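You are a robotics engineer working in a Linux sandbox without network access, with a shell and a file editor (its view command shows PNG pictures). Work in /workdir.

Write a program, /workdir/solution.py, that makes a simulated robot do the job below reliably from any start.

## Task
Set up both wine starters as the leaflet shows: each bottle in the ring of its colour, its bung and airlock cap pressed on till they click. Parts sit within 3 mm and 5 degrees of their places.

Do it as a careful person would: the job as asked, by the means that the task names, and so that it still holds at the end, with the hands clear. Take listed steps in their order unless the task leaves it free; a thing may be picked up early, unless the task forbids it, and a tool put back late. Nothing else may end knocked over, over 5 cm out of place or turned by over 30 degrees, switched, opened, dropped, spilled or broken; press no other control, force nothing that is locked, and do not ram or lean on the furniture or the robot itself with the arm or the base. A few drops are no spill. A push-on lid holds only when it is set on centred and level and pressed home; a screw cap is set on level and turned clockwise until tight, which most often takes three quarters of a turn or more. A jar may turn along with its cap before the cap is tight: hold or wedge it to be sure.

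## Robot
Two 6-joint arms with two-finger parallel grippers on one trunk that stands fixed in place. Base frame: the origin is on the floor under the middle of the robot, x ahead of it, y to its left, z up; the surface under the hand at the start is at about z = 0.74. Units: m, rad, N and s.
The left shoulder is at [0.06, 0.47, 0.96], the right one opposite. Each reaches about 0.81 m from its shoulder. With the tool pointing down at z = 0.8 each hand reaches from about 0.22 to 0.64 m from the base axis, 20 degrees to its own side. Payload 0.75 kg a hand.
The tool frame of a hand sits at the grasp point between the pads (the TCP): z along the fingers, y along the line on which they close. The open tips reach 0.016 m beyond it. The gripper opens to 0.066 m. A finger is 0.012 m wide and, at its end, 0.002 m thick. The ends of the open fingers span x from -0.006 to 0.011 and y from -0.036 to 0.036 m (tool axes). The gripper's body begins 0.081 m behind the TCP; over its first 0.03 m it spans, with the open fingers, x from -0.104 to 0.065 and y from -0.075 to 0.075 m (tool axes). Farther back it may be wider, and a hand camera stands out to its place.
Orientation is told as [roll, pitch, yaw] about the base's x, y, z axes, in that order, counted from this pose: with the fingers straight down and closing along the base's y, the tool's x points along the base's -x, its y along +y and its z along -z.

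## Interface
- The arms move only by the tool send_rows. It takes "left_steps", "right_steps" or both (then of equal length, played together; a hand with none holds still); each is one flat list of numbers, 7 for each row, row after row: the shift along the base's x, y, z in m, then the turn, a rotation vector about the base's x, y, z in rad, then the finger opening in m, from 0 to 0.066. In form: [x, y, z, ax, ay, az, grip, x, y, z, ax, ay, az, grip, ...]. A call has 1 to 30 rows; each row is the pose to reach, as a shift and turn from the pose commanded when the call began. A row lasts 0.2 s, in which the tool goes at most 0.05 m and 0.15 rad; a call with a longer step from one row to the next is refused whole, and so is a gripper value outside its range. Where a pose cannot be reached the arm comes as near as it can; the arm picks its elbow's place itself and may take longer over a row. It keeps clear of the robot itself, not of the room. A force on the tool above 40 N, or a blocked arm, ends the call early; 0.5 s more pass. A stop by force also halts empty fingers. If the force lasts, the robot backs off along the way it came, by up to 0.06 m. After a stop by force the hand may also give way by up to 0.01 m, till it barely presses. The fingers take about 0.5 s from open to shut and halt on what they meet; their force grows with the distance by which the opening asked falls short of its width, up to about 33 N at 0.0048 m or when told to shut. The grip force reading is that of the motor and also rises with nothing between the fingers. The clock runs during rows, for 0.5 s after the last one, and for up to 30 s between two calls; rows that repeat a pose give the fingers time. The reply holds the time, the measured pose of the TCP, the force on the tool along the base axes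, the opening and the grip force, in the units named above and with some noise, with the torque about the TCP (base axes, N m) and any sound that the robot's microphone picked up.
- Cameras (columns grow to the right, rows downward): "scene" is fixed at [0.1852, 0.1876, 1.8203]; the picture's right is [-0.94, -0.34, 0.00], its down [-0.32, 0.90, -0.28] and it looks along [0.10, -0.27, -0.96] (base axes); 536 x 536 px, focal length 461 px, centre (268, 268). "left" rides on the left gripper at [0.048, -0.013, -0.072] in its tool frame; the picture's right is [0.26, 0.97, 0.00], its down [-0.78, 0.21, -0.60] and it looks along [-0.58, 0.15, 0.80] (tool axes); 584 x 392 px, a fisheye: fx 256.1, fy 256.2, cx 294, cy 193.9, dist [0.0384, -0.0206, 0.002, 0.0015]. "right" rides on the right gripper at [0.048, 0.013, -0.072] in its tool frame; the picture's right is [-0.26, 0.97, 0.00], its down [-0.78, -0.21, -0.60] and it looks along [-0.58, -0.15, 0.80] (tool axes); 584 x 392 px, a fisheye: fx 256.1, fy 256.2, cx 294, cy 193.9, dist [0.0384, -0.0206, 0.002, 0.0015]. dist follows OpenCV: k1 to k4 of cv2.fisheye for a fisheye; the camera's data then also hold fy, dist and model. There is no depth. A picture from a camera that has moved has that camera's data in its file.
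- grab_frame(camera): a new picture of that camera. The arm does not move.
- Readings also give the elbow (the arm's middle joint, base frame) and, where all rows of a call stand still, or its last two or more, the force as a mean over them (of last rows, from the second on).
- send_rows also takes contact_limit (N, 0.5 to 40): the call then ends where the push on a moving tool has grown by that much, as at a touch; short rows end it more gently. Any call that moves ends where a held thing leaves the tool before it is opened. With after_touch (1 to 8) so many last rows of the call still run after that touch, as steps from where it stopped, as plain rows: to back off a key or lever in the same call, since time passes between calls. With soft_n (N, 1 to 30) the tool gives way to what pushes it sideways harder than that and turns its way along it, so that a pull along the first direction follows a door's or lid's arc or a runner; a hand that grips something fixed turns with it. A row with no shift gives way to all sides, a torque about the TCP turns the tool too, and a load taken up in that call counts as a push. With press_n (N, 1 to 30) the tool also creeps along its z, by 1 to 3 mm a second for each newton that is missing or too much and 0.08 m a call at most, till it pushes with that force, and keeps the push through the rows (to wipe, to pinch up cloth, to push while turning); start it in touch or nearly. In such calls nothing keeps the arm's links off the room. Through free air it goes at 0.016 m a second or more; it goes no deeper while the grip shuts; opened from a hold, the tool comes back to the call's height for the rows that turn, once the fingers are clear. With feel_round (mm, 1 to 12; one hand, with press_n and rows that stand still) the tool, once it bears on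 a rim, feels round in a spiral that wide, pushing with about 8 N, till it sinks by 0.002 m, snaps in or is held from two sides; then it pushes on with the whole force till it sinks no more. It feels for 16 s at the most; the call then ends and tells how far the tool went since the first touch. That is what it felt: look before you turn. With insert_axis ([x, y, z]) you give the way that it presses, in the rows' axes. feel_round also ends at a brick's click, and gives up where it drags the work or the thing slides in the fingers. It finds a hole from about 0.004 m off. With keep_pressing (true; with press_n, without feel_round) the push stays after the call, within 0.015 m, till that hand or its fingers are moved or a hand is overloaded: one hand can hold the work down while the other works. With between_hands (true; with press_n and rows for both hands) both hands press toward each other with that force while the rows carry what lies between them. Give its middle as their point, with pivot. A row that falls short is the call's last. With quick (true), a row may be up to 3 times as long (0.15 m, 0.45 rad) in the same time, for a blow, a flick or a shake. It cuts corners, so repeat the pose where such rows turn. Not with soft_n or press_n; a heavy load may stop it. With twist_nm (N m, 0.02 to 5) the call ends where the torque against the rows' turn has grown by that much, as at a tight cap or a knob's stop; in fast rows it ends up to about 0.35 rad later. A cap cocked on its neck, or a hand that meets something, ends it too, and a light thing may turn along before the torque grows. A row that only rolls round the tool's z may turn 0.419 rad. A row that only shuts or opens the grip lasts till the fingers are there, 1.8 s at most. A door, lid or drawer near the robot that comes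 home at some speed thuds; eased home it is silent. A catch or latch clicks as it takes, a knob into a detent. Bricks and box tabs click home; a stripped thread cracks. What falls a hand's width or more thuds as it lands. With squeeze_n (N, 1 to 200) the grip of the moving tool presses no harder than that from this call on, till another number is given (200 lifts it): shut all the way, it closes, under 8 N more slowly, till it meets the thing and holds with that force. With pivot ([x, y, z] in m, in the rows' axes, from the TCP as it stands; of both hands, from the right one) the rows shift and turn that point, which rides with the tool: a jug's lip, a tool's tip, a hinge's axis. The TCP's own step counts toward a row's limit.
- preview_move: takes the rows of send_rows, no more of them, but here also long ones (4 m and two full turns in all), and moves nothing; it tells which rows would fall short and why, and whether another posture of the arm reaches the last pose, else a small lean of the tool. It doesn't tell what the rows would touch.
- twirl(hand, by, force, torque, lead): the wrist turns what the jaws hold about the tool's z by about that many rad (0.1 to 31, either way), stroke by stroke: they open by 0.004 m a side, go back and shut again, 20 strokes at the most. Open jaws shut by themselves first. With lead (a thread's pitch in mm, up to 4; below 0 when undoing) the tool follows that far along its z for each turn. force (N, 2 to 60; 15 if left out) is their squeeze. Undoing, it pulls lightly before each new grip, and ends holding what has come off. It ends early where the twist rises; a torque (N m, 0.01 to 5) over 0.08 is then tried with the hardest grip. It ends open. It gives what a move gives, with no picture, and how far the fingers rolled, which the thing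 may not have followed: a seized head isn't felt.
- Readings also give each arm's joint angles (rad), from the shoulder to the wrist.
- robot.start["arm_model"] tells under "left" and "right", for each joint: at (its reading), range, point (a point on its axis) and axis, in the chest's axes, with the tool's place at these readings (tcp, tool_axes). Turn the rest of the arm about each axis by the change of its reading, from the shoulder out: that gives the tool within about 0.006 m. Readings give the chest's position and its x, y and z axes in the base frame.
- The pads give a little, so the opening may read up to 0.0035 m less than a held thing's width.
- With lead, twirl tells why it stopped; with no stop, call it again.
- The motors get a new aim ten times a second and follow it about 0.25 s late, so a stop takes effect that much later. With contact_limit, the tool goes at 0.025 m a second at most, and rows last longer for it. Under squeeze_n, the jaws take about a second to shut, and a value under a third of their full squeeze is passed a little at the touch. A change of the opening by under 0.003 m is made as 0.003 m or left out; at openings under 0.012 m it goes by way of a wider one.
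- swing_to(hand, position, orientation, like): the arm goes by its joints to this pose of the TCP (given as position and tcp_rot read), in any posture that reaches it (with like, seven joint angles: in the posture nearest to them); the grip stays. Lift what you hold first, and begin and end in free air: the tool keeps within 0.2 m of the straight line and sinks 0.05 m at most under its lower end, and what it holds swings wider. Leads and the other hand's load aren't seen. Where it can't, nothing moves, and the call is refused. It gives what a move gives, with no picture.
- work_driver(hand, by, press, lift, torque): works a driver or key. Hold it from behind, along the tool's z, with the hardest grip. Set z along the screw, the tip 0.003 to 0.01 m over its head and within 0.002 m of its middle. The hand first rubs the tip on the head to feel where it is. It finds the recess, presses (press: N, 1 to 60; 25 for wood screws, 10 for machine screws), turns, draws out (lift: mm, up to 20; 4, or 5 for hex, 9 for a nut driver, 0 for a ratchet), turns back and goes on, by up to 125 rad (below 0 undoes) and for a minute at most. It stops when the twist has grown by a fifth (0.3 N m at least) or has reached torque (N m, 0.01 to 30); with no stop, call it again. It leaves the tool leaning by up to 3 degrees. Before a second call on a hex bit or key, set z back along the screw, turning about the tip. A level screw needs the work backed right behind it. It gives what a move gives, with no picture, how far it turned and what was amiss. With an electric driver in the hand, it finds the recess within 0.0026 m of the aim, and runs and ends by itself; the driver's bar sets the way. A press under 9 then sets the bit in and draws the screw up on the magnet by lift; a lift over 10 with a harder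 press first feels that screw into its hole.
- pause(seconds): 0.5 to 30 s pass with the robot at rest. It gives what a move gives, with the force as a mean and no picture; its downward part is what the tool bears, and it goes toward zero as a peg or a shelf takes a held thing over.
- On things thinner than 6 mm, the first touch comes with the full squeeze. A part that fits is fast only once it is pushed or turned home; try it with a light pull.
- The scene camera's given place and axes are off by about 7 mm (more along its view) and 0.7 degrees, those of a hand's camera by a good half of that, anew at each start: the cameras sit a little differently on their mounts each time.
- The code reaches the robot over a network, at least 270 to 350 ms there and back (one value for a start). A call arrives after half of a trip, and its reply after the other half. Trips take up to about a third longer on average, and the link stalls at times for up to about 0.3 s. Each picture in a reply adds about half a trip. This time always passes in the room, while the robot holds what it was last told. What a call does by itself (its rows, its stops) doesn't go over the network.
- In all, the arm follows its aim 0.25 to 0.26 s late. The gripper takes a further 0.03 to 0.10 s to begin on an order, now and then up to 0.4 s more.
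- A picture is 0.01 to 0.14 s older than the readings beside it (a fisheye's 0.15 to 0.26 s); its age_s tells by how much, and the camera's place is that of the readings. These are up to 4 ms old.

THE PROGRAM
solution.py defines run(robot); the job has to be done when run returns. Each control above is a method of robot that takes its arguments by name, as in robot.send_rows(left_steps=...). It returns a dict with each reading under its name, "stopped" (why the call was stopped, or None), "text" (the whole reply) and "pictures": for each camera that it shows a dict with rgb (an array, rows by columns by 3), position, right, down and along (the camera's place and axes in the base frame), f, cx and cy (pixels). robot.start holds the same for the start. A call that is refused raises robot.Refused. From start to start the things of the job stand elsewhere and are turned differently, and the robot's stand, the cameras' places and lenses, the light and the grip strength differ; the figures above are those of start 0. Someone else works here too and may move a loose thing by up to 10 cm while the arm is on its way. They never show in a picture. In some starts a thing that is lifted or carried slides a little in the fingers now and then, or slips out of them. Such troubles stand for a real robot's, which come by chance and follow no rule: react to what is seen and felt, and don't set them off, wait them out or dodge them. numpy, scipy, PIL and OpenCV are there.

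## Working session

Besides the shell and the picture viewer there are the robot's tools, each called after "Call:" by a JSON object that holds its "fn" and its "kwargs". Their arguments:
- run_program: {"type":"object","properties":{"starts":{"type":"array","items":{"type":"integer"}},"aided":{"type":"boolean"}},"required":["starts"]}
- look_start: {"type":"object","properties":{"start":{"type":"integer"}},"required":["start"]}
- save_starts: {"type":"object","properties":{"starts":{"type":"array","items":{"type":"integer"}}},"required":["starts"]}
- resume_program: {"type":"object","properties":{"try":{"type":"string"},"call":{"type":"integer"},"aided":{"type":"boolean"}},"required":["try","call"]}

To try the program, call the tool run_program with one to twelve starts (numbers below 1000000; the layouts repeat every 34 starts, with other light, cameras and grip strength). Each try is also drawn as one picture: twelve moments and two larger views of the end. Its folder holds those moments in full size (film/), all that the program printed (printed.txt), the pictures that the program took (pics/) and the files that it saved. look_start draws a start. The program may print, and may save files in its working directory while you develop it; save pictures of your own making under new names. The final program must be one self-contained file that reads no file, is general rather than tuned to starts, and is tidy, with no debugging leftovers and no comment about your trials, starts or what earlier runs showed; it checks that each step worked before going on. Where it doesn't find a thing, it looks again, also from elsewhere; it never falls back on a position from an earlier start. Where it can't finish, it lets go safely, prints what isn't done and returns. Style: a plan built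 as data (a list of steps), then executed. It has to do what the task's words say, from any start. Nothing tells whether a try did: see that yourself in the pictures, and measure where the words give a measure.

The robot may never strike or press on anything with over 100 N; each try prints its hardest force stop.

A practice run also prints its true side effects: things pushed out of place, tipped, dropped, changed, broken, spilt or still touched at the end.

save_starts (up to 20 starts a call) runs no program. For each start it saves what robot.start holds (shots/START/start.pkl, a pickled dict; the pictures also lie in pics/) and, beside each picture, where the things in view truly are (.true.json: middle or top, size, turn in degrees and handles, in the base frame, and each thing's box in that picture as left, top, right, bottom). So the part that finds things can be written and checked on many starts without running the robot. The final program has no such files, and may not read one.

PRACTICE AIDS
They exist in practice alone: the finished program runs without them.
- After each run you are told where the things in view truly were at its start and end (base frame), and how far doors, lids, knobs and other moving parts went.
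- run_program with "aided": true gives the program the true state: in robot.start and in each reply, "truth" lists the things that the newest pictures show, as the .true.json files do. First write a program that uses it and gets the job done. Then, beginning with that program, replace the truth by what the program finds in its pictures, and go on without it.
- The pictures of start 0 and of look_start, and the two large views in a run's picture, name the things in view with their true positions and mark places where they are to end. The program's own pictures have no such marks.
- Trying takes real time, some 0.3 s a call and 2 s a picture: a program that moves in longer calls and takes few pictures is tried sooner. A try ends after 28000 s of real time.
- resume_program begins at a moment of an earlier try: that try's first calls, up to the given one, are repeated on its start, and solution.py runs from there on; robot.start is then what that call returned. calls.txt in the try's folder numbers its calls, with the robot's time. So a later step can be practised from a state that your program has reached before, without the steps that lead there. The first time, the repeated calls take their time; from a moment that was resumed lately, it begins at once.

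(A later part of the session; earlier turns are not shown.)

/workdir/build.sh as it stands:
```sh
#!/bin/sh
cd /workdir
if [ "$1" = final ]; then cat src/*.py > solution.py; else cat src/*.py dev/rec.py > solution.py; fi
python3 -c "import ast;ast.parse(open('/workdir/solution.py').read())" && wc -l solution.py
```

```bash
cd /workdir; cat src/45_world.py src/50_space.py
```

```text
# ---------------------------------------------------------------- what stands where

@dataclass(frozen=True)
class Fitting:
    """How a part is held and seated. Heights are of its foot over the foot of the thing below."""
    count: int
    grip: float  # the height on the part at which the pads take it
    width: float  # its width there
    rim: float  # where it meets the rim of its seat
    home: float  # where it ends
    play: float  # how near to the middle it is brought before it is put in
    force: float  # the hardest push that it gets
    squeeze: float = 8  # the grip in which it is carried
    pitch: float = 35  # the best angle between the fingers and its axis, in degrees
    lower: float = 0.0  # how far down slanting fingers take it, so that their camera sees the seat
    clicks: bool = False
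    drop: float = 0.0  # how far above home it is let go
    weight: float = 0.0
    slack: float = 3.5 * MM  # how far from home it may appear to be


BOTTLE = Fitting(1, 138 * MM, 39 * MM, 18 * MM, 0.0, 1.0 * MM, 6, squeeze=200, pitch=18, weight=4.8, slack=5 * MM)
FITTINGS = {
    "plum bottle": BOTTLE,
    "apple bottle": BOTTLE,
    "bung": Fitting(2, 26 * MM, 36 * MM, 158 * MM, 142 * MM, 0.8 * MM, 34, clicks=True),
    "airlock": Fitting(2, 56 * MM, 34 * MM, 29 * MM, 5 * MM, 0.7 * MM, 6, pitch=30, lower=13 * MM),
    "bell": Fitting(2, 27 * MM, 22 * MM, 78 * MM, 35 * MM, 0.6 * MM, 0, drop=27 * MM),
    "cap": Fitting(2, 10 * MM, 43 * MM, 78 * MM, 69 * MM, 0.6 * MM, 34, clicks=True),
}
BORES = {"bell": 8.4, "cap": 17.8}  # the radius of the open end, in millimetres
PLATFORM = Block(Pose(np.array([-0.13, 0, 0])), box_faces(0.6, 1.3, 0.85))


def home_pose(name, seat):
    return seat.pose @ Pose(FITTINGS[name].home * UP)


def top_of(stack):
    """The thing in a stack that takes the next part."""
    return next(thing for thing in reversed(stack) if thing.name != "bell")


def next_for(stack):
    """The name of the part that a stack needs next, or None."""
    bottle = next(name for name, colour in BANDS.items() if stack[0].name.startswith(colour))
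    return (bottle, "bung", "airlock", "bell", "cap", None)[len(stack) - 1]


def at_home(part, seat):
    proper = Thing(part.name, home_pose(part.name, seat))
    near = norm(part.middle - proper.middle) < FITTINGS[part.name].slack
    return near and angle_between(part.pose.axis, proper.pose.axis) < 4 * DEG


def entered(part, stack):
    """Whether a part is the one that a stack needs and has its foot in the seat."""
    foot = top_of(stack).pose.inverse() @ part.pose.p
    return part.name == next_for(stack) and norm(level(foot)) < 5 * MM and foot[2] < FITTINGS[part.name].rim - 2 * MM


def colours_round(thing, view, radii, heights, angles):
    """The colours at points of a thing, given in millimetres, by radius, height and angle."""
    radius, height, angle = grid(radii, heights, angles).T
    points = thing.pose @ (MM * np.column_stack([radius * np.cos(angle), radius * np.sin(angle), height]))
    return view.colours(view.project(points)[None]).reshape(len(radii), len(heights), len(angles), 3)


def bell_shows(airlock, view):
    """Whether a view from above has the white top of a bell round the tube, not the reddish floor."""
    bell = Thing("bell", home_pose("bell", airlock))

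    def redness(*radii):
        red, green, blue = colours_round(bell, view, radii, [bell.height / MM], np.arange(36) * 10 * DEG).T
        return np.median((red - green) / (red + green + blue))

    return redness(6, 7, 8, 9) - redness(1, 2) / 2 < 0.01


def wrong_way_round(part, view):
    """Whether a bell or a cap, whose outline is alike at both ends, is end for end to its pose.
    The open end has a dark inside, and the side has a groove near the closed end."""
    if part.name not in BORES:
        return False
    bore, height = BORES[part.name], part.height / MM
    eye = unit(part.pose.inverse() @ view.pose.p - part.height / 2 * UP)
    near_side, far_side = bearing(eye) + np.arange(-40, 41, 5) * DEG, bearing(eye) + np.arange(70, 291, 10) * DEG

    def groove(heights):
        light = colours_round(part, view, [part.radius / MM], heights, near_side)[0].mean((1, 2))
        return np.max(np.minimum(light[:-8], light[8:]) - light[4:-4])

    *inside, rim = colours_round(part, view, (bore - 1.6, bore - 4, bore + 1.3), [height * (eye[2] > 0)], far_side).sum(-1)
    hollow = max(0.86 - np.median(np.min(inside, axis=0) / rim), -0.04) * (abs(eye[2]) > 0.25)
    from_end = np.arange(0.5, 6, 0.3)
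    return groove(from_end) - groove(height - from_end) + 0.7 * hollow * np.sign(eye[2]) > 0


def on_seat(thing, spread, tilt):
    """The freedom of a thing in a ring or on another part."""
    return freedom([spread] * 3, [tilt, tilt, 0], thing.middle)


class World:
    """The loose parts, the obstacles, and each ring with the parts that are seated on it."""

    def __init__(self):
        self.stacks = {colour: [] for colour in BANDS.values()}
        self.loose, self.board, self.furniture, self.bare = [], None, [], None

    @property
    def things(self):
        return [thing for stack in self.stacks.values() for thing in stack] + self.loose

    def obstacles(self, *excepted):
        everything = (*self.things, PLATFORM, self.board, *self.furniture)
        return [each for each in everything if each is not None and each not in excepted]

    def missing(self, name):
        return FITTINGS[name].count - sum(thing.name == name for thing in self.things)

    def take_stock(self, views):
        """Find everything anew. What was seated stays so while it is seen in its place."""
        table, fresh = TableMap(views), World()
        fresh.furniture, fresh.bare = find_furniture(table), over_disc(table.layer("table", 0), 0.04)
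        rings = [ring for colour in self.stacks for ring in fresh.find(colour + " ring", 1, table, views, 0.55)]
        if len(rings) < 2 or abs(norm(rings[0].pose.p - rings[1].pose.p) - 0.14) > 0.012:
            raise Trouble("the board is not to be seen")
        first, second = (ring.pose.p for ring in rings)
        board = Pose(np.r_[(first + second)[:2] / 2, TABLE], about_z(bearing(second - first)))
        fresh.board = Block(board, box_faces(0.27, 0.12, BOARD_TOP - TABLE))
        for ring, (colour, stack) in zip(rings, self.stacks.items()):
            fresh.stacks[colour] = standing(ring, len(stack), views)
        for name in FITTINGS:
            fresh.loose += fresh.find(name, fresh.missing(name), table, views)
        for stack in fresh.stacks.values():
            fresh.look_on_top(stack, views)
        return fresh

    def find(self, name, count, table, views, least=1):
        """Up to so many things of a name, those that show best."""
        found = []
        for poses in candidates(name, table) if count else ():
            place = level(Thing(name, poses[0]).middle) + TABLE * UP
            on_board = self.board is None or self.board.distance(place + 7 * MM * UP) < 0
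            rise = on_board * (BOARD_TOP - TABLE) * UP
            place, poses = place + rise, [pose.shifted(rise) for pose in poses]
            near = nearest_views(place, views, self.furniture)
            certain = [thing for shown, thing in found if shown > CERTAIN]
            free = all(other.distance(place + [3 * MM * UP, 30 * MM * UP]).min() > 6 * MM
                       for other in (*self.things, *self.furniture, *certain))
            if len(certain) < count and free and len(near) > 1:
                shown, thing = identify(name, poses, lambda thing: on_table(thing, 5 * MM), near, self.things)
                rivals = [pair for pair in found if norm(pair[1].middle - thing.middle) < 2 * thing.radius]
                if shown > max([least, *(other for other, _ in rivals)]):
                    found = [pair for pair in found if pair not in rivals] + [(shown, thing)]
        return [thing for _, thing in sorted(found, key=lambda pair: -pair[0])[:count]]

    def look_on_top(self, stack, views):
        """Look for a missing part on the stack that needs it, where it may have come to rest."""
        name, seat = next_for(stack), top_of(stack)
        if name and self.missing(name):
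            fitting = FITTINGS[name]
            poses = [seat.pose @ Pose(height * UP) for height in (fitting.home + fitting.drop, fitting.rim)]
            near = nearest_views(poses[0].p, views, count=7)
            shown, part = identify(name, poses, lambda part: on_seat(part, 3 * MM, 4 * DEG), near, self.things)
            if shown > 1:
                self.loose.append(part)

    def free_places(self):
        """Places on the bare table with room round them."""
        places = grid(MAP_X[::10], MAP_Y[::10], [TABLE])
        free = (self.bare[::10, ::10].ravel() > 0.6) & (np.abs(places[:, 0] - 0.42) < 0.19)
        for other in self.obstacles():
            free &= other.distance(places + 0.01 * UP) > 0.055
        return places[free]


def standing(ring, length, views):
    """The stack of a length on a ring, less those parts at its top that the views do not show."""
    stack = [ring]
    while len(stack) < length:
        stack.append(Thing(next_for(stack), home_pose(next_for(stack), top_of(stack))))
    column, top = stack[1:], top_of(stack)
    if column:
        near, motions = nearest_views(top.middle, views, count=7), on_seat(column[0], 2 * MM, 0.4 * DEG)
        move(column, search(column, motions, near, stack))
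        fit([(column, motions)], near, stack)
        if showing(top, near, stack) < 0.6:
            return standing(ring, stack.index(top), views)
    return stack


# ---------------------------------------------------------------- keeping clear

# The hand's body and camera as spheres (x, y, z, radius) in the tool frame, in millimetres.
HAND_BODY = np.array([(x, y, -96, 18) for x in (-20, 20) for y in (-60, -36, -12, 12, 36, 60)]
                     + [(x, y, -96, 18) for x in (-45, -67, -88) for y in (-7, 7)]
                     + [(50, y, -88, 21) for y in (-12, 12)] + [(0, 0, z, 46) for z in (-135, -168, -200)]) * MM
FINGER = np.array([(x, y, 16 - back, 0.5 + back / 25) for back in (0, 7, 15, 25, 37, 51, 67, 83)
                   for x in (7.3 + 0.25 * back, 3 - 0.05 * back, -1.3 - 0.36 * back)
                   for y in (0.5 + back / 25, 2 + 0.4 * back)]) * MM
ROOM = 25 * MM  # the clearance kept on the way


def spheres(arm, q, gap, held=None):
    """Centres and radii that cover the fingers, the hand, the arm and a held part."""
    tool, _, (shoulder, _, elbow, wrist, _, _) = arm.chain(q + arm.deviation(q))
    local = [(FINGER + [0, gap / 2, 0, 0]) * [1, side, 1, 1] for side in (-1, 1)] + [HAND_BODY]
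    if held:
        local.append(np.pad(held.pose @ held.surface, [(0, 0), (0, 1)]))
    local = np.vstack(local)
    links = np.vstack([np.linspace(wrist, elbow, 7), np.linspace(elbow, shoulder, 6)[1:3]])
    return np.vstack([tool @ local[:, :3], links]), np.r_[local[:, 3], np.full(len(links), 0.048)]


def clearances(arm, path, gap, obstacles, held=None):
    """The least distance to the table and to obstacles at each of some joint positions."""
    centres, radii = map(np.array, zip(*(spheres(arm, q, gap, held) for q in path)))
    least = centres[..., 2] - TABLE - radii
    fingers = least[:, :2 * len(FINGER)]
    fingers += np.minimum(12 * fingers, 12 * MM)  # they may come close to the table
    for obstacle in obstacles:
        least = np.minimum(least, obstacle.distance(centres) - radii)
    return least.min(1)


class Limb:
    """An arm, at one or more joint positions, as an obstacle for the other."""

    def __init__(self, arm, *path):
        self.centres, self.radii = map(np.concatenate, zip(*(spheres(arm, q, OPEN, arm.held) for q in path or [arm.q])))

    def distance(self, points):
        gaps = cdist(points.reshape(-1, 3), self.centres) - self.radii
        return gaps.min(1).reshape(points.shape[:-1]) - 10 * MM


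def raised(arm, q, height):
    """A straight way up to a height, drawn toward the shoulder or away from it as reach demands."""
    start = arm.pose(q)
    if start.p[2] > height - 0.01:
        return []
    inward = unit(level(arm.shoulder - start.p))
    paths = [arm.line(start, start.shifted((height - start.p[2]) * UP + pull * inward))
             for pull in (0, 0.03, -0.03, 0.06, -0.06, 0.1, 0.15)]
    return min(filter(None, paths), key=lambda path: max(strain(path[-1]), strain(q) + 0.3), default=None)


def sweeps(arm, start, goal):
    """Ways between two joint positions: round the shoulder with the tool steady, then by the joints."""
    count = int(np.abs(goal - start).max() / 0.035) + 3
    ends = [arm.pose(q) for q in (start, goal)]
    turns = [arm.heading(pose.p) for pose in ends]
    first, last = (pose.turned(about_z(-angle), arm.shoulder) for pose, angle in zip(ends, turns))
    spin = bearing(last.R[:, 1]) - bearing(first.R[:, 1])
    spin = (spin + np.pi) % (2 * np.pi) - np.pi
    lean = rotvec(about_z(-spin) @ last.R @ first.R.T)
    path = [arm.solve(Pose(first.p + share * (last.p - first.p), about_z(share * spin) @ turn(share * lean) @ first.R)
                      .turned(about_z(turns[0] + share * (turns[1] - turns[0])), arm.shoulder))
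            for share in np.linspace(0, 1, count)]
    if all(q is not None for q in path) and np.abs(np.diff(path, axis=0)).max() < 0.35:
        yield path[1:]
    yield list(np.linspace(start, goal, count)[1:])


def route(arm, goal, obstacles):
    """The lowest way to joint positions that keeps clear, as legs: up, across and down."""
    best, best_lack = None, np.inf
    for height in np.r_[0, np.arange(0.84, 1.25, 0.04)]:
        up, down = raised(arm, arm.q, height), raised(arm, goal, height)
        if up is None or down is None or (height and not up and not down):
            continue
        for across in sweeps(arm, [arm.q, *up][-1], [goal, *down][-1]):
            legs = [leg for leg in (up, across, [goal, *down][-2::-1] if down else []) if len(leg)]
            path = [arm.q, *itertools.chain(*legs)]
            poses = [arm.pose(q) for q in path]
            if arm.held and arm.held.name in BANDS:
                leans = [angle_between((pose @ arm.held.pose).axis, UP) for pose in poses]
                if max(leans) > leans[0] + 13 * DEG:
                    continue
            clear = clearances(arm, path, arm.gap, obstacles, arm.held)
            gone = np.r_[0, np.cumsum(norm(np.diff([pose.p for pose in poses], axis=0)))]
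            wanted = np.minimum(ROOM, np.minimum(clear[0] + 0.1 * gone, clear[-1] + 0.1 * (gone[-1] - gone)))
            lack = (wanted - clear).max()
            if lack < 2 * MM:
                return legs
            if lack < best_lack and np.all(clear > np.minimum(wanted - 4 * MM, 10 * MM)):
                best, best_lack = legs, lack
    if best is None:
        raise Trouble(f"there is no free way for the {arm.side} arm")
    return best


# ---------------------------------------------------------------- choosing holds and outlooks

BACK_OFF, LIFT = 75 * MM, 45 * MM
# Angles between the fingers and a part's axis, in degrees; beyond 65 a part cannot be seated.
PITCHES = (35, 44, 27, 18, 55, 8, 65, 78, 90, 102, 115, 130, 145, -5, -25, -40, -55, -65, -78, -90, -102, -115, -130, -145)
USUAL_SPARE, LEAST_SPARE = 22 * MM, 11 * MM  # by how much the open hand is wider than a part


@dataclass
class Hold:
    cost: float
    arm: Arm
    tool: Pose
    opening: float


def backed(tool, way=BACK_OFF):
    return tool @ Pose(-way * UP)


def opening_for(name, spare=USUAL_SPARE):
    return min(FITTINGS[name].width + spare, OPEN)


def strain(q):
    """A cost for joint positions that are near their ends, stretch the elbow or twist the wrist."""
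    margin = np.minimum(q - JOINTS_LOW, JOINTS_HIGH - q)
    return 16 * np.sum(np.maximum([0.25, 0.25, 0.5, 0.25, 0.25, 0.25] - margin, 0) ** 2) + 0.15 * abs(q[3]) + 0.1 * abs(q[5])


def grasp_for(name, pitch):
    """The pose of the tool in the frame of a part that it holds with its fingers at a pitch."""
    axes, fitting = tool_axes(0, pitch * DEG), FITTINGS[name]
    grip = fitting.grip - np.interp(abs(pitch), [35, 55], [0, fitting.lower])
    if abs(pitch) > 90:
        grip = min(grip, Thing(name, None).height - 10 * MM)
    return Pose(grip * UP - axes @ PAD, axes)


def best_hold(arm, name, pose, grasp, obstacles, random, margin=0.06, spares=(USUAL_SPARE,)):
    """The best way round its axis for an arm to have a part at a pose in a grasp, or None."""
    if norm(pose.p - arm.shoulder) > 0.92:
        return None
    options = []
    for spin in np.arange(0, 360, 10) * DEG:
        tool = pose @ Pose(np.zeros(3), about_z(spin)) @ grasp
        if tool.R[2, 2] < -0.35 and abs(tool.R[2, 1]) < 0.5:
            ends = (tool, tool.shifted(LIFT * UP), backed(tool), backed(tool, BACK_OFF / 2))
            path = list(itertools.takewhile(lambda q: q is not None, (arm.solve(end, margin) for end in ends)))
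            if len(path) == len(ends):
                cost = max(map(strain, path)) + 4 * abs(tool.R[2, 1]) + random()
                options += [(cost + 2 * rank, tool, path, opening_for(name, spare)) for rank, spare in enumerate(spares)]
    best = None
    for cost, tool, path, opening in sorted(options, key=lambda option: option[0]):
        if best and cost > best.cost:
            break
        clear = clearances(arm, path, opening, obstacles).min()
        cost += 5 * max(1 - clear / ROOM, 0) ** 2 + max(5 - clear / MM, 0)
        if clear > 1 * MM and (not best or cost < best.cost):
            best = Hold(cost, arm, tool, opening)
    return best


def best_move(arms, part, target, obstacles, seated, random):
    """The cheapest pair of holds that takes a part to a target pose in one grip, or None.
    With no target, a lying part is only to be taken up, and will swing upright in the grip."""
    best, least = None, np.inf
    swing, model = 0 if target else 90, Thing(part.name, Pose(np.zeros(3)))
    costs = sorted((min(abs(pitch - swing * np.sign(pitch) - FITTINGS[part.name].pitch) / 22, 3), pitch) for pitch in PITCHES)
    for (cost, pitch), arm in itertools.product(costs, arms):
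        grasp = grasp_for(part.name, pitch)
        cramped = (model.distance(grasp @ HAND_BODY[:, :3]) - HAND_BODY[:, 3]).min() < 18 * MM
        if cost < least - 0.7 and not cramped and not (seated and abs(pitch) > 65):
            pick = best_hold(arm, part.name, part.pose, grasp, obstacles[0], random, spares=(USUAL_SPARE, LEAST_SPARE))
            place = best_hold(arm, part.name, target, grasp, obstacles[1], random) if pick and target else pick
            if place and cost + pick.cost + place.cost < least:
                best, least = (pick, place), cost + pick.cost + place.cost
    return best and Move(least, part, target, seated, *best)


@dataclass
class Move:
    cost: float
    part: Thing
    target: Pose
    seats: bool
    pick: Hold
    place: Hold


def looks_across(arm, point, direction, backdrops, tried):
    """Ways (cost, line of sight, tool axes) to see a point from the side, across a direction.
    Lines of sight that end on a backdrop, or that are like ones tried before, cost more."""
    around = point + 35 * MM * np.vstack([np.eye(3), -np.eye(3)])
    for azimuth, dip in grid(np.arange(0, 360, 15), (24, 36, 50)) * DEG:
        sight, crossing = about_z(azimuth) @ about_y(dip)[:, 0], abs(np.sin(azimuth - bearing(direction)))
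        if crossing > 0.55 and sight @ level(point - arm.shoulder) > -0.1:
            cost = 3 * (1 - crossing) + dip / (40 * DEG)
            cost += 1.5 * sum(other.pierced(around, point + sight).mean() for other in backdrops)
            cost += 2 * sum(angle_between(sight, other) < 22 * DEG for other in tried)
            for aside, tip in ((0, 16), (-25, 12), (25, 12)):
                yield cost + abs(aside) / 60, sight, tool_axes(azimuth + aside * DEG, (90 - tip) * DEG - dip)


def looks_down(arm, point):
    """Ways to see a point from steeply above; a rolled hand brings its camera farther out."""
    heading = arm.heading(point)
    for dip, pitch, roll in itertools.product((86, 79, 72, 65), range(0, 61, 15), range(-150, 151, 30)):
        sight = about_z(heading) @ about_y(dip * DEG)[:, 0]
        axes = tool_axes(heading, pitch * DEG) @ about_z(roll * DEG)
        right, down, along = sight @ axes @ arm.mount.R
        if abs(right) < along and -0.62 * along < down < 0:
            yield (86 - dip) / 10 + abs(roll) / 150, sight, axes


def outlook(arm, point, looks, obstacles, hiding, random):
    """The best joint positions for one of some ways to see a point, or None."""
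    options = [(cost + 8 * distance + random(), point - distance * sight, axes)
               for (cost, sight, axes), distance in itertools.product(looks, (0.15, 0.18, 0.22, 0.27, 0.35))]
    best, least = None, np.inf
    for cost, eye, axes in sorted(options, key=lambda option: option[0]):
        tool = Pose(eye - axes @ arm.mount.p, axes)
        q = arm.solve(tool) if cost < least else None
        if q is not None and cost + strain(q) < least:
            around = point + 22 * MM * np.vstack([np.eye(3), -np.eye(3)])
            seen = not any(other.pierced(around, eye).any() for other in (*hiding, *finger_blocks(tool, OPEN)))
            if seen and clearances(arm, [q], OPEN, obstacles)[0] > ROOM:
                best, least = q, cost + strain(q)
    return best
```

```bash
cd /workdir; sed -n 1,330p src/60_skills.py
```

```text
# ---------------------------------------------------------------- seating a part

HARDEST = 35  # the force reading at which pressing ends


def in_hand(tool):
    """The freedom of a part between the pads: it may slide along them and swing about the grip."""
    return freedom([2.5 * MM, 0.7 * MM, 2.5 * MM], [1 * DEG, 4 * DEG, 1 * DEG], tool @ PAD, tool.R)


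def carrying(arm, planned, target):
    """The pose near a planned one in which the tool has its part at a target."""
    part = planned @ arm.held.pose
    return Pose(target.p, turn_onto(part.axis, target.axis) @ part.R) @ arm.held.pose.inverse()


class Lowering:
    """A hand lowers its part to a target on the table."""

    def __init__(self, hold, target):
        self.arm, self.planned, self.target = hold.arm, hold.tool, target
        self.robot, self.name = self.arm.robot, self.arm.held.name
        self.fitting, self.clicks = FITTINGS[self.name], self.robot.clicks

    @property
    def foot(self):
        return self.arm.held.pose.p

    def position(self):
        """Where the part's foot is, counted from its target."""
        return self.arm.pose() @ self.foot - self.target.p

    def goal(self, height):
        """The tool pose that has the part's foot at a height."""
        return carrying(self.arm, self.planned, self.target.shifted(height * UP))

    def press(self, end, limit):
        """Go down toward a height, pushing harder at each stall, till a click or a limit of force."""
        arm, bias = self.arm, self.arm.bias
        force, height = 0, self.position()[2]
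        while force <= limit and self.robot.clicks == self.clicks and norm(arm.force) < HARDEST:
            arm.payload = self.fitting.weight - force
            arm.step(self.goal(max(height - 4 * MM, end)), self.foot)
            force += 3 * (self.position()[2] > height - 1 * MM)
            height = min(height, self.position()[2])
        arm.bias = bias


class Seating(Lowering):
    """One hand puts its part on a seat while the other hand's camera watches from the side."""

    def __init__(self, hold, stack, world):
        super().__init__(hold, None)
        self.seat, self.world = top_of(stack), world
        self.column = stack[1:] or stack[:1]  # the things that stand as one under the part
        self.doubt = np.eye(3) * (5 * MM) ** 2  # the covariance of the seat's place, counted from the hand
        self.offset = Pose(np.zeros(3))  # what the watching camera's reckoned pose is off by

    def position(self):
        """Where the part's foot is in the frame of the seat."""
        return self.seat.pose.inverse() @ (self.arm.pose() @ self.foot)

    def goal(self, height):
        return carrying(self.arm, self.planned, self.seat.pose @ Pose(height * UP))

    def across(self, view):
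        """Two directions across a view's line of sight to the seat."""
        return turn_onto(UP, self.seat.pose @ (self.seat.height * UP) - view.pose.p)[:, :2]

    def crosswise(self, view):
        """Those shifts of the seat that a view can tell, and the doubt that it leaves."""
        across = self.across(view)
        shifts = self.doubt @ across @ np.linalg.inv(np.linalg.cholesky(across.T @ self.doubt @ across)).T
        return shifting(shifts), self.doubt - shifts @ shifts.T + np.eye(3) * (1.2 * MM) ** 2

    def sight_column(self, view, others):
        """Move the column to where a view shows it, if it does so."""
        shifts, doubt = self.crosswise(view)
        shift = search(self.column, shifts, [view], others)
        move(self.column, shift)
        if max(showing(thing, [view], others) for thing in self.column) > 0.8:
            self.doubt = doubt
        else:
            move(self.column, -shift)

    def measure(self, spread):
        """Fit the part, the column and the watching camera, which may be off by a spread,
        to a picture from each hand."""
        views = own, side = self.robot.look(self.arm, self.robot.other(self.arm))
        tool, seat, column, reckoned = self.arm.pose(), self.seat, self.column, side.pose
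        side.pose = reckoned @ self.offset
        part = self.arm.carried
        others = [*self.world.things, part]
        move([part], search([part], in_hand(tool), [own], inertia=0.12))
        self.sight_column(own, others)
        move([side], -search(column, freedom([1.3 * spread] * 3), [side], others))
        shifts, self.doubt = self.crosswise(side)
        move([side, *column], -search([part], shifts, [side], others))
        sway = [shifting(1.5 * MM * self.across(view)) for view in views if outlines(column, [view], others)]
        fit([([part], 0.4 * in_hand(tool)), (column, np.hstack([*sway, on_seat(seat, 0, 0.4 * DEG)])),
             ([side], freedom([spread] * 3, [0.3 * DEG] * 3, part.middle))], views, others)
        if min(showing(part, views, others), showing(part, [side], others), showing(seat, [side], others)) < 0.5:
            raise Miss(f"the {self.name} and the {seat.name} do not show as they should")
        self.offset, self.arm.held.pose = reckoned.inverse() @ side.pose, tool.inverse() @ part.pose

    def enter(self):
        """Bring the foot past the rim; where it lands on the rim, lift it and aim again."""
        arm, rim, play = self.arm, self.fitting.rim, self.fitting.play
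        self.measure(5 * MM)
        arm.glide(self.goal(rim + 13 * MM), 0.25)
        self.measure(2 * MM)
        for _ in range(3):
            arm.settle(self.goal(rim + 4 * MM), self.foot, 1.5 * play)
            self.measure(1.5 * MM)
            arm.settle(self.goal(rim + 3 * MM), self.foot, play)
            bias = arm.bias
            if self.sink():
                return
            arm.bias = bias
            arm.glide(self.goal(rim + 7 * MM), 0.2)
        raise Miss(f"the {self.name} does not go into the {self.seat.name}")

    def sink(self):
        """Go down in small steps and tell whether the foot got past the rim without stalling on it."""
        rim, stalls = self.fitting.rim, 0
        for _ in range(8):
            height = self.position()[2]
            if height < rim - 3 * MM or stalls == 3:
                break
            self.arm.step(self.goal(min(height, rim + 3 * MM) - 3.5 * MM), self.foot)
            stalls += height - 0.8 * MM < self.position()[2] < rim + 1.5 * MM
        return self.position()[2] < rim - 3 * MM

    def finish(self):
        """Press the part home, or bring it to the middle of where it is let go."""
        fitting, held = self.fitting, self.arm.held
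        if fitting.drop:
            height = fitting.home + fitting.drop + fitting.grip - (held.pose.inverse() @ PAD)[2]
            self.arm.glide(self.goal(height + 3 * MM), 0.15)
            self.arm.settle(self.goal(height), held.middle, fitting.play, 12)
        else:
            if fitting.clicks:
                self.arm.grip(0)
            self.press(fitting.home, fitting.force)

    def retreat(self):
        """Lift the part clear of the seat again."""
        arm, fitting = self.arm, self.fitting
        arm.payload = fitting.weight
        arm.glide(arm.pose().shifted(max(fitting.home + fitting.drop + LIFT - self.position()[2], 0) * UP), 0.25)

    def inspect(self, part):
        """Whether a part that was let go shows at home on its seat."""
        views = own, side = self.robot.look(self.arm, self.robot.other(self.arm))
        side.pose, part.pose = side.pose @ self.offset, home_pose(self.name, self.seat)
        others, shifts = self.world.things, freedom([2 * MM] * 3)
        for view in views:
            move([view], -search([*self.column, part], shifts, [view], others))
        fit([([part], on_seat(part, 1.5 * MM, 2 * DEG)), (self.column, on_seat(self.seat, 1.5 * MM, 0.4 * DEG)),
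             ([own], freedom([2 * MM] * 3, [0.3 * DEG] * 3, part.middle))], views, others)
        return showing(part, views, others) > 0.6 and at_home(part, self.seat)


# ---------------------------------------------------------------- skills

# Stations of the left hand as x, y, z, twist and pitch; those of the right hand are mirrored.
PARK = (0.26, 0.47, 1.1, 0, 0)
TOUR = ((0.22, 0.31, 1.06, 1.0, -0.12), (0.20, -0.05, 1.06, 0.95, 0.22), (0.37, 0.24, 1.06, 0.6, 0.08),
        (0.45, 0.20, 1.06, 1.05, -0.28), (0.48, 0.19, 1.06, -0.26, 0.02), (0.41, 0.28, 1.06, -0.8, -0.38),
        (0.49, 0.40, 1.06, -1.2, -0.37))
AWKWARD = 3.5  # the cost from which a part is rather set down and taken anew


def station(arm, x, y, z, twist, pitch):
    side = np.sign(arm.shoulder[1])
    place = np.array([x, side * y, z])
    return arm.solve(Pose(place, tool_axes(arm.heading(place) + side * twist, pitch)))


class Worker:
    """The robot's skills. Each checks its outcome and raises Trouble if that is amiss."""

    def __init__(self, controls):
        self.robot, self.world = Robot(controls), World()
        self.arms, self.random = self.robot.arms, np.random.default_rng(0)
        self.variety = 0.0  # how much looks and holds differ from the usual ones, up to 1

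    def whim(self):
        return self.variety * self.random.uniform(0, 1.5)

    def travel(self, arm, goal):
        if goal is None:
            raise Trouble(f"the {arm.side} arm does not reach")
        if np.abs(goal - arm.q).max() > 0.03:
            for leg in route(arm, goal, [*self.world.obstacles(), Limb(self.robot.other(arm))]):
                arm.follow(leg, 0.6 if arm.held else 1.0)

    def park(self, arm):
        self.travel(arm, station(arm, *PARK))

    def rise(self):
        """Lift both hands from any posture by the shoulder, then swing them aside."""
        for arm in self.arms:
            path = [arm.q]
            while arm.pose(path[-1]).p[2] < 1.06 and len(path) < 90:
                path.append(path[-1] + [0, -0.02, 0, 0, 0.02 * (path[-1][4] < 2), 0])
            arm.follow(path)
        for arm in sorted(self.arms, key=lambda arm: norm(arm.pose().p - arm.pose(station(arm, *PARK)).p)):
            arm.swing(station(arm, *PARK))

    def withdraw(self):
        """Empty both hands safely and take them clear of the table."""
        for arm in sorted(self.arms, key=lambda arm: arm.held is not None):
            arm.payload = arm.held and FITTINGS[arm.held.name].weight or 0.0
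            if arm.held:
                self.put_away(arm)
            elif clearances(arm, [arm.q], arm.gap, self.world.things)[0] < ROOM:
                self.back_off(arm)
            try:
                self.park(arm)
            except Trouble:
                if not any(each.held for each in self.arms):
                    self.rise()

    def tour(self, variety):
        """Pictures of the table from both hands, from stations that vary by so much."""
        views = []
        for arm in self.arms:
            arm.grip(OPEN)
            for values in (*TOUR, PARK):
                change = variety * self.random.uniform(-1, 1, 5) * [0.03, 0.04, 0, 0.3, 0.1] * (values != PARK)
                q = station(arm, *(values + change))
                if q is not None:
                    arm.follow(np.linspace(arm.q, q, 20)[1:])
                    views += self.robot.look(arm)
        return views

    def survey(self):
        """Take stock with empty hands; look again from elsewhere if something is missing."""
        first = self.world.board is None
        self.rise() if first else self.withdraw()
        views = self.tour(self.variety)
        if first:
            calibrate(self.arms, views)
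        world = self.world.take_stock(views)
        if any(map(world.missing, FITTINGS)):
            world = self.world.take_stock(views + self.tour(1))
        self.world = world

    def find_again(self, arm, part, spread):
        """Correct the pose of a loose part by a look from close by; returns that view."""
        views, motions = self.robot.look(arm), np.hstack([on_table(part, spread), freedom([0, 0, spread / 2])])
        if locate(part, motions, views, self.world.things) < 0.75:
            raise Trouble(f"the {part.name} is not where it was")
        return views[0]

    def grips(self, arm):
        return abs(arm.gap - FITTINGS[arm.held.name].width) < 6 * MM

    def finds_in_hand(self, arm):
        """Whether the part shows in the hand. Notes how it sits there, for it may have slid or swung."""
        name, views = arm.held.name, self.robot.look(arm)
        tool = arm.pose()
        usual, room = tool @ arm.held.pose, Thing(name, None).height - (arm.held.pose.inverse() @ PAD)[2]
        others = [usual.shifted(-slide * usual.axis).turned(turn(swing * tool.R[:, 1]), tool @ PAD)
                  for swing in (0, 15 * DEG, -15 * DEG) for slide in np.arange(0, room + 5 * MM, 8 * MM)]
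        for poses, size, least in (([usual], 1, 1.1), (others, 2.5, 0.8)) * self.grips(arm):
            shown, part = identify(name, poses, lambda _: size * in_hand(tool), views, ())
            if shown > least:
                arm.held.pose = tool.inverse() @ part.pose
                return True
        return False

    def check_hold(self, arm):
        if not self.finds_in_hand(arm):
            raise Trouble(f"the {arm.held.name} is not in the hand as it should be")

    def reach_for(self, hold, part):
        """Bring the open hand before a part and tell whether that lies the way round it was thought to."""
        arm = hold.arm
        self.park(self.robot.other(arm))
        self.travel(arm, arm.solve(backed(hold.tool)))
        arm.grip(hold.opening)
        grasp = part.pose.inverse() @ hold.tool
        self.find_again(arm, part, 6 * MM)
        arm.glide(backed(part.pose @ grasp, BACK_OFF / 2), 0.3)
        if wrong_way_round(part, self.find_again(arm, part, 3 * MM)):
            part.pose = part.end_for_end()
            self.back_off(arm)
            return False
        hold.tool = part.pose @ grasp
        return True

    def grasp(self, hold, part, squeeze):
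        """Close in on the part before the hand, look once more and take hold of it."""
        arm, grasp = hold.arm, part.pose.inverse() @ hold.tool
        arm.glide(backed(hold.tool, 4 * MM), 0.3)
        self.find_again(arm, part, 2 * MM)
        arm.settle(part.pose @ grasp, PAD, FITTINGS[part.name].play)
        arm.grip(0, squeeze)
        held = arm.pose().inverse() @ part.pose
        arm.held = Thing(part.name, held.shifted([0, -(held @ ((grasp @ PAD)[2] * UP))[1], 0]))
        self.world.loose.remove(part)
        self.check_hold(arm)

    def pick(self, hold, part):
        arm, fitting = hold.arm, FITTINGS[part.name]
        self.grasp(hold, part, fitting.squeeze)
        arm.payload, self.robot.clicks = fitting.weight, 0
        arm.glide(arm.pose().shifted(LIFT * UP), 0.25)
        self.check_hold(arm)

    def stand_up(self, hold, bottle):
        """Raise a lying bottle by its neck in a light grip, so that it swings upright, and set it down."""
        arm, fitting = hold.arm, FITTINGS[bottle.name]
        self.grasp(hold, bottle, 16)
        path = raised(arm, arm.q, TABLE + fitting.grip + LIFT)
        if path is None:
            raise Trouble(f"the {bottle.name} cannot be raised")
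        arm.payload = fitting.weight
        arm.follow(path, 0.25)
        arm.grip(0, fitting.squeeze)
        tool = arm.pose()
        lying, hinge = tool @ arm.held.pose, tool.R[:, 1]
        hanging = unit(UP - hinge[2] * hinge) + 0.15 * lying.axis
        arm.held.pose = tool.inverse() @ lying.turned(turn_onto(lying.axis, hanging), tool @ PAD)
        self.put_away(arm)

    def back_off(self, arm):
        """Draw the hand back along its fingers, as far as the arm allows."""
```

```bash
cd /workdir; sed -n 331,520p src/60_skills.py; cat src/70_plan.py; cat tr.sh; cat dev/rec.py
```

```text
        paths = (arm.line(arm.pose(), backed(arm.pose(), share * BACK_OFF)) for share in (1, 0.6, 0.3))
        arm.follow(next(filter(None, paths), [arm.q]), 0.3)

    def let_go(self, arm):
        """Open the hand and draw it back; returns the part where it was left."""
        part = arm.carried
        if arm.payload:
            arm.bear(0)
        arm.held = None
        self.world.loose.append(part)
        arm.grip(opening_for(part.name))
        self.back_off(arm)
        return part

    def set_down(self, hold, target):
        """Lower the held part till the table bears it, and let go."""
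        arm, lowering = hold.arm, Lowering(hold, target)
        self.travel(arm, arm.solve(lowering.goal(LIFT)))
        arm.glide(lowering.goal(7 * MM), 0.25)
        arm.settle(lowering.goal(4 * MM), lowering.foot, 1 * MM)
        lowering.press(-4 * MM, 0 if not lowering.fitting.weight else 3)
        self.let_go(arm)

    def put_away(self, arm):
        """Empty a hand: let go of what is borne already, set anything else down on a free place."""
        self.finds_in_hand(arm)
        part = arm.carried
        borne = (part.pose @ part.surface)[:, 2].min() < TABLE + 8 * MM
        if borne or not self.grips(arm) or any(entered(part, stack) for stack in self.world.stacks.values()):
            self.let_go(arm)
            return
        places = sorted(self.world.free_places(), key=lambda place: norm(place - part.pose.p))
        for target in itertools.chain(map(Pose, places), *(resting_poses(part.name, place) for place in places[:20])):
            hold = best_hold(arm, part.name, target, arm.held.pose.inverse(), self.world.obstacles(), self.whim)
            if hold:
                self.set_down(hold, target)
                return
        raise Trouble(f"there is no place for the {part.name}")

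    def watch(self, hold, seat, tried=()):
        """Bring the free hand to where it sees the top of a seat across the other hand's view.
        Returns its line of sight, which differs from those tried before."""
        arm, helper, furniture = hold.arm, self.robot.other(hold.arm), self.world.furniture
        point = seat.pose @ ((seat.height + (30 if arm.held.name in BANDS else 5) * MM) * UP)
        tools = (hold.tool, hold.tool.shifted(LIFT * UP), backed(hold.tool))
        busy = Limb(arm, arm.q, *(q for q in map(arm.solve, tools) if q is not None))
        hiding = [thing for thing in self.world.things if norm(level(thing.pose.p - point)) > 0.02]
        looks = looks_across(helper, point, point - (hold.tool @ arm.mount).p, furniture, tried)
        self.travel(helper, outlook(helper, point, looks, [*self.world.obstacles(), busy], hiding + furniture, self.whim))
        return point - (helper.pose() @ helper.mount).p

    def peek(self, airlock):
        """Look down into an airlock and tell whether a bell hides its red floor."""
        mouth = airlock.pose @ (airlock.height * UP)
        arm, seen = min(self.arms, key=lambda arm: norm(arm.shoulder - mouth)), replace(airlock)
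        self.park(self.robot.other(arm))
        self.travel(arm, outlook(arm, mouth, looks_down(arm, mouth), self.world.obstacles(), (), self.whim))
        arm.grip(OPEN)
        view, = self.robot.look(arm)
        if locate(seen, freedom([3 * MM] * 3), [view], ()) < 0.8:
            raise Trouble("the airlock does not show from above")
        return bell_shows(seen, view)

    def seat(self, arm, stack, tried=()):
        """Put the held part on top of a stack; after a miss, try again and watch from elsewhere."""
        name, seat = arm.held.name, top_of(stack)
        target = home_pose(name, seat).shifted(FITTINGS[name].drop * UP)
        obstacles = self.world.obstacles(*stack[-2:])
        hold = best_hold(arm, name, target, arm.held.pose.inverse(), obstacles, self.whim, 0.03)
        if hold is None:
            raise Trouble(f"the {name} cannot be seated as it is held")
        self.travel(arm, arm.solve(hold.tool.shifted(LIFT * UP)))
        sight = self.watch(hold, seat, tried)
        self.check_hold(arm)
        seating = Seating(hold, stack, self.world)
        try:
            seating.enter()
            seating.finish()
            pressed = FITTINGS[name].force and not self.robot.clicks
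            if pressed and not (self.finds_in_hand(arm) and entered(arm.carried, stack)):
                raise Miss(f"the {name} has moved in the hand and not gone in")
        except Miss:
            seating.retreat()
            if len(tried) == 2:
                raise
            self.seat(arm, stack, (*tried, sight))
        else:
            self.conclude(seating, stack)

    def reseat(self, part, stack):
        """Take a part that rests in its seat once more and press it home."""
        obstacles = self.world.obstacles(part, *stack[-2:])
        choice = best_move(self.arms, part, part.pose, (obstacles, obstacles), True, self.whim)
        if choice is None:
            raise Trouble(f"the {part.name} cannot be reached")
        if self.reach_for(choice.pick, part):
            self.grasp(choice.pick, part, FITTINGS[part.name].squeeze)
            self.watch(choice.pick, top_of(stack))
            seating = Seating(choice.pick, stack, self.world)
            seating.measure(3 * MM)
            seating.finish()
            self.conclude(seating, stack)

    def conclude(self, seating, stack):
        """Let go of a part in its seat and check that it stays at home."""
        part, seat = self.let_go(seating.arm), seating.seat
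        if not (self.peek(seat) if part.name == "bell" else seating.inspect(part)):
            raise Trouble(f"the {part.name} does not sit right on the {seat.name}")
        if not self.is_fast(part):
            raise Trouble(f"the {part.name} has not clicked")
        self.accept(part, stack)
        self.park(self.robot.other(seating.arm))

    def is_fast(self, part):
        """Whether a click was heard since a part was picked up, if it is one that needs it."""
        return self.robot.clicks > 0 or not FITTINGS[part.name].clicks

    def accept(self, part, stack):
        part.pose, self.robot.clicks = home_pose(part.name, top_of(stack)), 0
        self.world.loose = [thing for thing in self.world.loose if thing is not part]
        stack.append(part)

    def choose(self, name, stack):
        """The move that takes a loose part to a stack or, failing a good one, nearer to it."""
        target = home_pose(name, top_of(stack)).shifted(FITTINGS[name].drop * UP)
        side = np.sign(2 * stack[0].pose.p[1] - sum(each[0].pose.p[1] for each in self.world.stacks.values()))
        parts = sorted((part for part in self.world.loose if part.name == name), key=lambda part: -side * part.pose.p[1])
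        options = []
        for rank, part in enumerate(parts):
            obstacles = self.world.obstacles(part), self.world.obstacles(part, *stack[-2:])
            fallen = name in BANDS and part.lies
            direct = best_move(self.arms, part, None if fallen else target, obstacles, not fallen, self.whim)
            options += [(direct.cost + 2 * rank, direct)] if direct else []
            if fallen or min((cost for cost, _ in options), default=np.inf) < AWKWARD:
                break
            options += [(cost + 2 * rank, first) for cost, first in itertools.islice(self.relays(part, target, obstacles), 10)]
        if not options:
            raise Trouble(f"no {name} is in sight and in reach")
        return min(options, key=lambda option: option[0])[1]

    def relays(self, part, target, obstacles):
        """Moves that set a part down where it can be taken on to a target, with the cost of both.
        It is set upright if one grip can do that, and else laid on its side."""
        def remoteness(place):
            return max(norm(place - arm.shoulder) for arm in self.arms)

        places = sorted(self.world.free_places(), key=remoteness)[:24]
        upright = [Pose(place) for place in places if part.pose.axis[2] > -0.5]
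        lying = [pose for place in places for pose in resting_poses(part.name, place, 45 * DEG)[2:] if part.pose.axis[2] < 0.85]
        for pose in upright + lying:
            first = best_move(self.arms, part, pose, obstacles[:1] * 2, False, self.whim)
            second = first and best_move(self.arms, Thing(part.name, pose), target, obstacles, True, self.whim)
            if second:
                yield first.cost + second.cost + AWKWARD, first

    def carry_out(self, move, stack):
        if move.target is None:
            self.stand_up(move.pick, move.part)
            return
        self.pick(move.pick, move.part)
        if move.seats:
            self.seat(move.pick.arm, stack)
        else:
            self.set_down(move.place, move.target)

    def advance(self, name, stack):
        """Do the next thing that brings a part of that name onto a stack."""
        part = next((part for part in self.world.loose if entered(part, stack)), None)
        if name == "bell" and self.variety and self.peek(top_of(stack)):
            part = part or Thing(name, home_pose(name, top_of(stack)))
        if part and at_home(part, top_of(stack)) and self.is_fast(part):
            self.accept(part, stack)
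        elif part:
            self.reseat(part, stack)
        else:
            choice = self.choose(name, stack)
            if self.reach_for(choice.pick, choice.part):
                self.carry_out(choice, stack)


# ---------------------------------------------------------------- the plan

@dataclass(frozen=True)
class Step:
    """A part that is to be seated on what stands in the ring of a colour."""
    part: str
    ring: str

    def done(self, world):
        return any(thing.name == self.part for thing in world.stacks[self.ring])

    def __str__(self):
        return f"{self.part} at the {self.ring} ring"


PLAN = [
    Step("plum bottle", "purple"), Step("apple bottle", "yellow"),
    Step("bung", "purple"), Step("bung", "yellow"),
    Step("airlock", "purple"), Step("airlock", "yellow"),
    Step("bell", "purple"), Step("bell", "yellow"),
    Step("cap", "purple"), Step("cap", "yellow"),
]
TRIES = 12  # for each step


def run(controls):
    worker, tries, sure = Worker(controls), Counter(), False

    def undone():
        return [step for step in PLAN if not step.done(worker.world)]

    while undone() and tries[undone()[0]] < TRIES:
        step = undone()[0]
        worker.variety = min(tries[step] / 3, 1)
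        tries[step] += 1
        try:
            if not sure:
                worker.survey()
                sure = True
            if step == undone()[0]:
                worker.advance(step.part, worker.world.stacks[step.ring])
        except (Trouble, controls.Refused) as trouble:
            print(f"Trouble with the {step}: {trouble}")
            sure = False
    for _ in range(3):
        try:
            worker.withdraw()
            break
        except (Trouble, controls.Refused) as trouble:
            print(f"Trouble in clearing the hands: {trouble}")
    print("Not done: " + "; ".join(map(str, undone())) if undone() else "Both wine starters are set up.")
#!/bin/sh
# digest of a run's traces
for f in /workdir/runs/$1*/trace.txt; do echo "== $f"; grep "TROUBLE\|DROPPED\|RELAY\|STAND\|stand_up\|WAY True\|accept\|REFUSED\|hold False\|!!\|end;${2:+\|$2}" $f | grep -v "'snap'}" | cut -c1-${W:-170}; done


# ---- development recorder (not part of the final program)
import pickle as _pickle, copy as _copy, time as _time
np.set_printoptions(precision=1, suppress=True, linewidth=200)
_LOG, _TXT, _NOW = [], open('trace.txt', 'w'), [0.0]
def _say(*a):
    print(f'[{len(_LOG) - 1} {_NOW[0]:.0f}s]', *a, file=_TXT, flush=True)
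class _Recorder:
    def __init__(self, robot):
        self._r = robot; self.start = robot.start; self.Refused = robot.Refused
        _LOG.append(dict(name='start', reply=dict(robot.start)))
    def __getattr__(self, name):
        def call(**kw):
            try: reply = getattr(self._r, name)(**kw)
            except self.Refused as e:
                _LOG.append(dict(name=name, kw=kw, refused=str(e))); _say('REFUSED', name, e); raise
            keep = dict(reply); keep.pop('text', None)
            if keep.get('pictures'): keep['pictures'] = {c: dict(p, rgb=cv2.imencode('.png', np.asarray(p['rgb'], np.uint8))[1]) for c, p in keep['pictures'].items()}
            _LOG.append(dict(name=name, kw=kw, reply=keep)); _NOW[0] = reply.get('time_s', _NOW[0])
            odd = {k: v for k, v in reply.items() if not k.startswith(('left_', 'right_', 'chest', 'truth', 'pictures', 'text', 'time_s', 'stops so', 'taken', 'head pan')) and 'allow a turn' not in k and v is not None}
            if odd and name != 'preview_move': _say('   !!', str(odd)[:260])
            return reply
        return call
def _plain(t): return (t.name, t.pose.p.copy(), t.pose.R.copy())
def _wrap(owner, name, before=None, after=None):
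    get = owner.get if isinstance(owner, dict) else lambda n, d=None: getattr(owner, n, d)
    f = get(name, None)
    if f is None: return
    def g(*a, **k):
        if before: before(*a, **k)
        try: r = f(*a, **k)
        except Trouble as e:
            if not getattr(e, 'told', 0): _say('TROUBLE in', name, ':', e); e.told = 1
            raise
        if after: after(r, *a, **k)
        return r
    if isinstance(owner, dict): owner[name] = g
    else: setattr(owner, name, g)
_G = globals()
def _tag(views, *a, **k):
    for i, v in enumerate(views): v.index = len(_LOG) - len(views) + i
_wrap(Robot, 'look', after=_tag)
_FITS, _QUIET = [], [0]
def _after_fit(r, free, views, others=(), *a, **k):
    if _QUIET[0]: return
    things = list(dict.fromkeys(b for g, _ in free for b in g if isinstance(b, Thing)))
    _FITS.append(dict(things=[_plain(t) for t in things], others=[_plain(t) for t in others if t not in things and isinstance(t, Thing)],
                      views=[(v.index, v.pose.p.copy(), v.pose.R.copy(), [(b.pose.p, b.pose.R, b.faces) for b in v.fingers], v.arm.balance) for v in views]))
    _say('    fit', len(_FITS) - 1, ' '.join(f"{t.name}:" + '/'.join(f'{showing(t, [v], others):.1f}' for v in views) for t in things))
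_wrap(_G, 'fit', after=_after_fit)
def _q1(*a, **k): _QUIET[0] = 1; _say('survey')
def _q0(r, w, *a, **k):
    _QUIET[0] = 0
    _say('stock', ' '.join(f"{t.name}{(t.pose.p * 1e3).round().astype(int).tolist()}" + ('' if t.pose.axis[2] > .99 else f'z{t.pose.axis[2]:.2f}') for t in w.world.things).replace(', ', ','))
    _LOG[-1]['calibration'] = [(a.errors, a.mount.p, a.mount.R, a.balance) for a in w.arms]
_wrap(Worker, 'survey', _q1, _q0)
def _hand(arm):
    h = arm.held.pose; g = h.inverse() @ PAD * 1e3
    return f'pad-on-part h{g[2]:.1f} r{norm(g[:2]):.1f} tilt{np.degrees(angle_between((arm.pose() @ h).axis, UP)):.1f} gap{arm.gap * 1e3:.1f}'
def _pos(s): 
    return f'{s.position() * 1e3} ang{np.degrees(angle_between((s.arm.pose() @ s.arm.held.pose).axis, (s.target or s.seat.pose).axis)):.1f}'
_wrap(Worker, 'reach_for', lambda w, hold, part: _say('PICK', part.name, hold.arm.side, f'cost {hold.cost:.1f} pitch {np.degrees(angle_between(-hold.tool.axis, part.pose.axis)):.0f}', part.pose.p * 1e3))
_wrap(Worker, 'find_again', after=lambda r, w, arm, part, *a: _say('  found', part.pose.p * 1e3, f'tilt{np.degrees(angle_between(part.pose.axis, UP)):.1f}'))
def _htrue(arm):
    p = Thing(arm.held.name, arm.pose() @ arm.held.pose); t = _truth(p, .06)
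    return f"true {(np.array(t['centre']) - p.middle) * 1e3} tilt {t['tilt']}" if t else ''
_wrap(Worker, 'finds_in_hand', after=lambda r, w, arm: _say('  hold', r, _hand(arm), _htrue(arm)))
def _truth(thing, d=.03):
    c = [t for t in _LOG[-1].get('reply', {}).get('truth') or [] if t['name'] == _TN.get(thing.name) and norm(np.array(t['centre']) - thing.middle) < d]
    return min(c, key=lambda t: norm(np.array(t['centre']) - thing.middle)) if c else None
_wrap(_G, 'wrong_way_round', after=lambda r, part, view: _say('  WAY', r, part.name, 'fit', len(_FITS) - 1, f'tilt {np.degrees(angle_between(part.pose.axis, UP)):.0f}', 'true', (_truth(part) or {}).get('tilt')) if part.name in BORES else 0)
_wrap(Seating, 'measure', lambda s, *a, **k: _say('  before ', _pos(s)) if s.arm.held else 0, lambda r, s, *a, **k: _say('  measure', _pos(s), _hand(s.arm), f'seat tilt{np.degrees(angle_between(s.seat.pose.axis, UP)):.1f}', 'offset', s.offset.p * 1e3) if s.arm.held else 0)
_TN = {'bung': 'bored bung', 'airlock': 'airlock', 'bell': 'airlock bell', 'cap': 'airlock cap', 'plum bottle': 'plum starter bottle', 'apple bottle': 'apple starter bottle'}
def _true(thing):
    for e in _LOG[:-4:-1]:
        c = [np.array(t['centre']) for t in e.get('reply', {}).get('truth') or [] if t['name'] == _TN.get(thing.name) and norm(np.array(t['centre']) - thing.middle) < .03]
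        if c: return min(c, key=lambda c: norm(c - thing.middle))
def _true_rel(part, seat):
    a, b = _true(part), _true(seat)
    return '' if a is None or b is None else f'TRUE {(a - b) * 1e3} err {((part.middle - seat.middle) - (a - b)) * 1e3}'
_wrap(Seating, 'measure', after=lambda r, s, *a, **k: _say('    ', s.name, _true_rel(Thing(s.name, s.arm.pose() @ s.arm.held.pose), s.seat)))
def _red(r, airlock, view):
    bell = Thing('bell', home_pose('bell', airlock)); _say('  peek red', round(float(r), 2), _true_rel(bell, airlock))
_wrap(_G, 'bell_shows', after=_red)
_SEAT = [None]
for _n in ('enter', 'finish', 'press', 'retreat'):
    _wrap(Lowering if _n == 'press' else Seating, _n, lambda s, *a, _n=_n, **k: (_SEAT.__setitem__(0, s), _say(' ', _n)), lambda r, s, *a, **k: _SEAT.__setitem__(0, None))
def _after_step(r, arm, goal, point):
    s = _SEAT[0]
    if s and s.arm.held: _say('      step', _pos(s), f'load {arm.payload:.0f} fz {arm.force[2]:.0f} gap {arm.gap * 1e3:.1f}')
    else: _say('      step miss', arm.miss(goal, point)[:3] * 1e3)
_wrap(Arm, 'step', after=_after_step)
for _n in ('let_go', 'watch', 'seat', 'set_down', 'withdraw', 'choose', 'rise', 'put_away', 'reseat', 'accept', 'tour', 'stand_up'): _wrap(Worker, _n, lambda *a, _n=_n, **k: _say(' ', _n))
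def _pre(w, name, stack):
    if name == 'bell' and PEEK_EMPTY: w.peek(top_of(stack))
PEEK_EMPTY = False
_wrap(Worker, 'advance', _pre); _wrap(Worker, 'conclude')
TRIES = 6
def _home(part, seat):
    m = home_pose(part.name, seat).inverse() @ part.pose
    _say('  home?', part.name, (m @ (part.height / 2 * UP) - part.height / 2 * UP) * 1e3, f'tilt{np.degrees(angle_between(m.axis, UP)):.1f}')
_wrap(_G, 'at_home', _home); _wrap(Seating, 'inspect')
_wrap(Worker, 'choose', after=lambda r, *a: _say('  move cost', f'{r.cost:.1f}', 'seats' if r.seats else f'RELAY to {r.target.p * 1e3} z{r.target.axis[2]:.1f}' if r.target else 'STAND'))
_run = run
def run(robot):
    try: _run(_Recorder(robot))
    finally:
        _LOG[0]['fits'] = _FITS; _pickle.dump(_LOG, open('log.pkl', 'wb')); _say('end; cpu', round(_time.process_time()))
```

```bash
cd /workdir; ./build.sh; cp -r src src_bak5
```

```text
2111 solution.py
```

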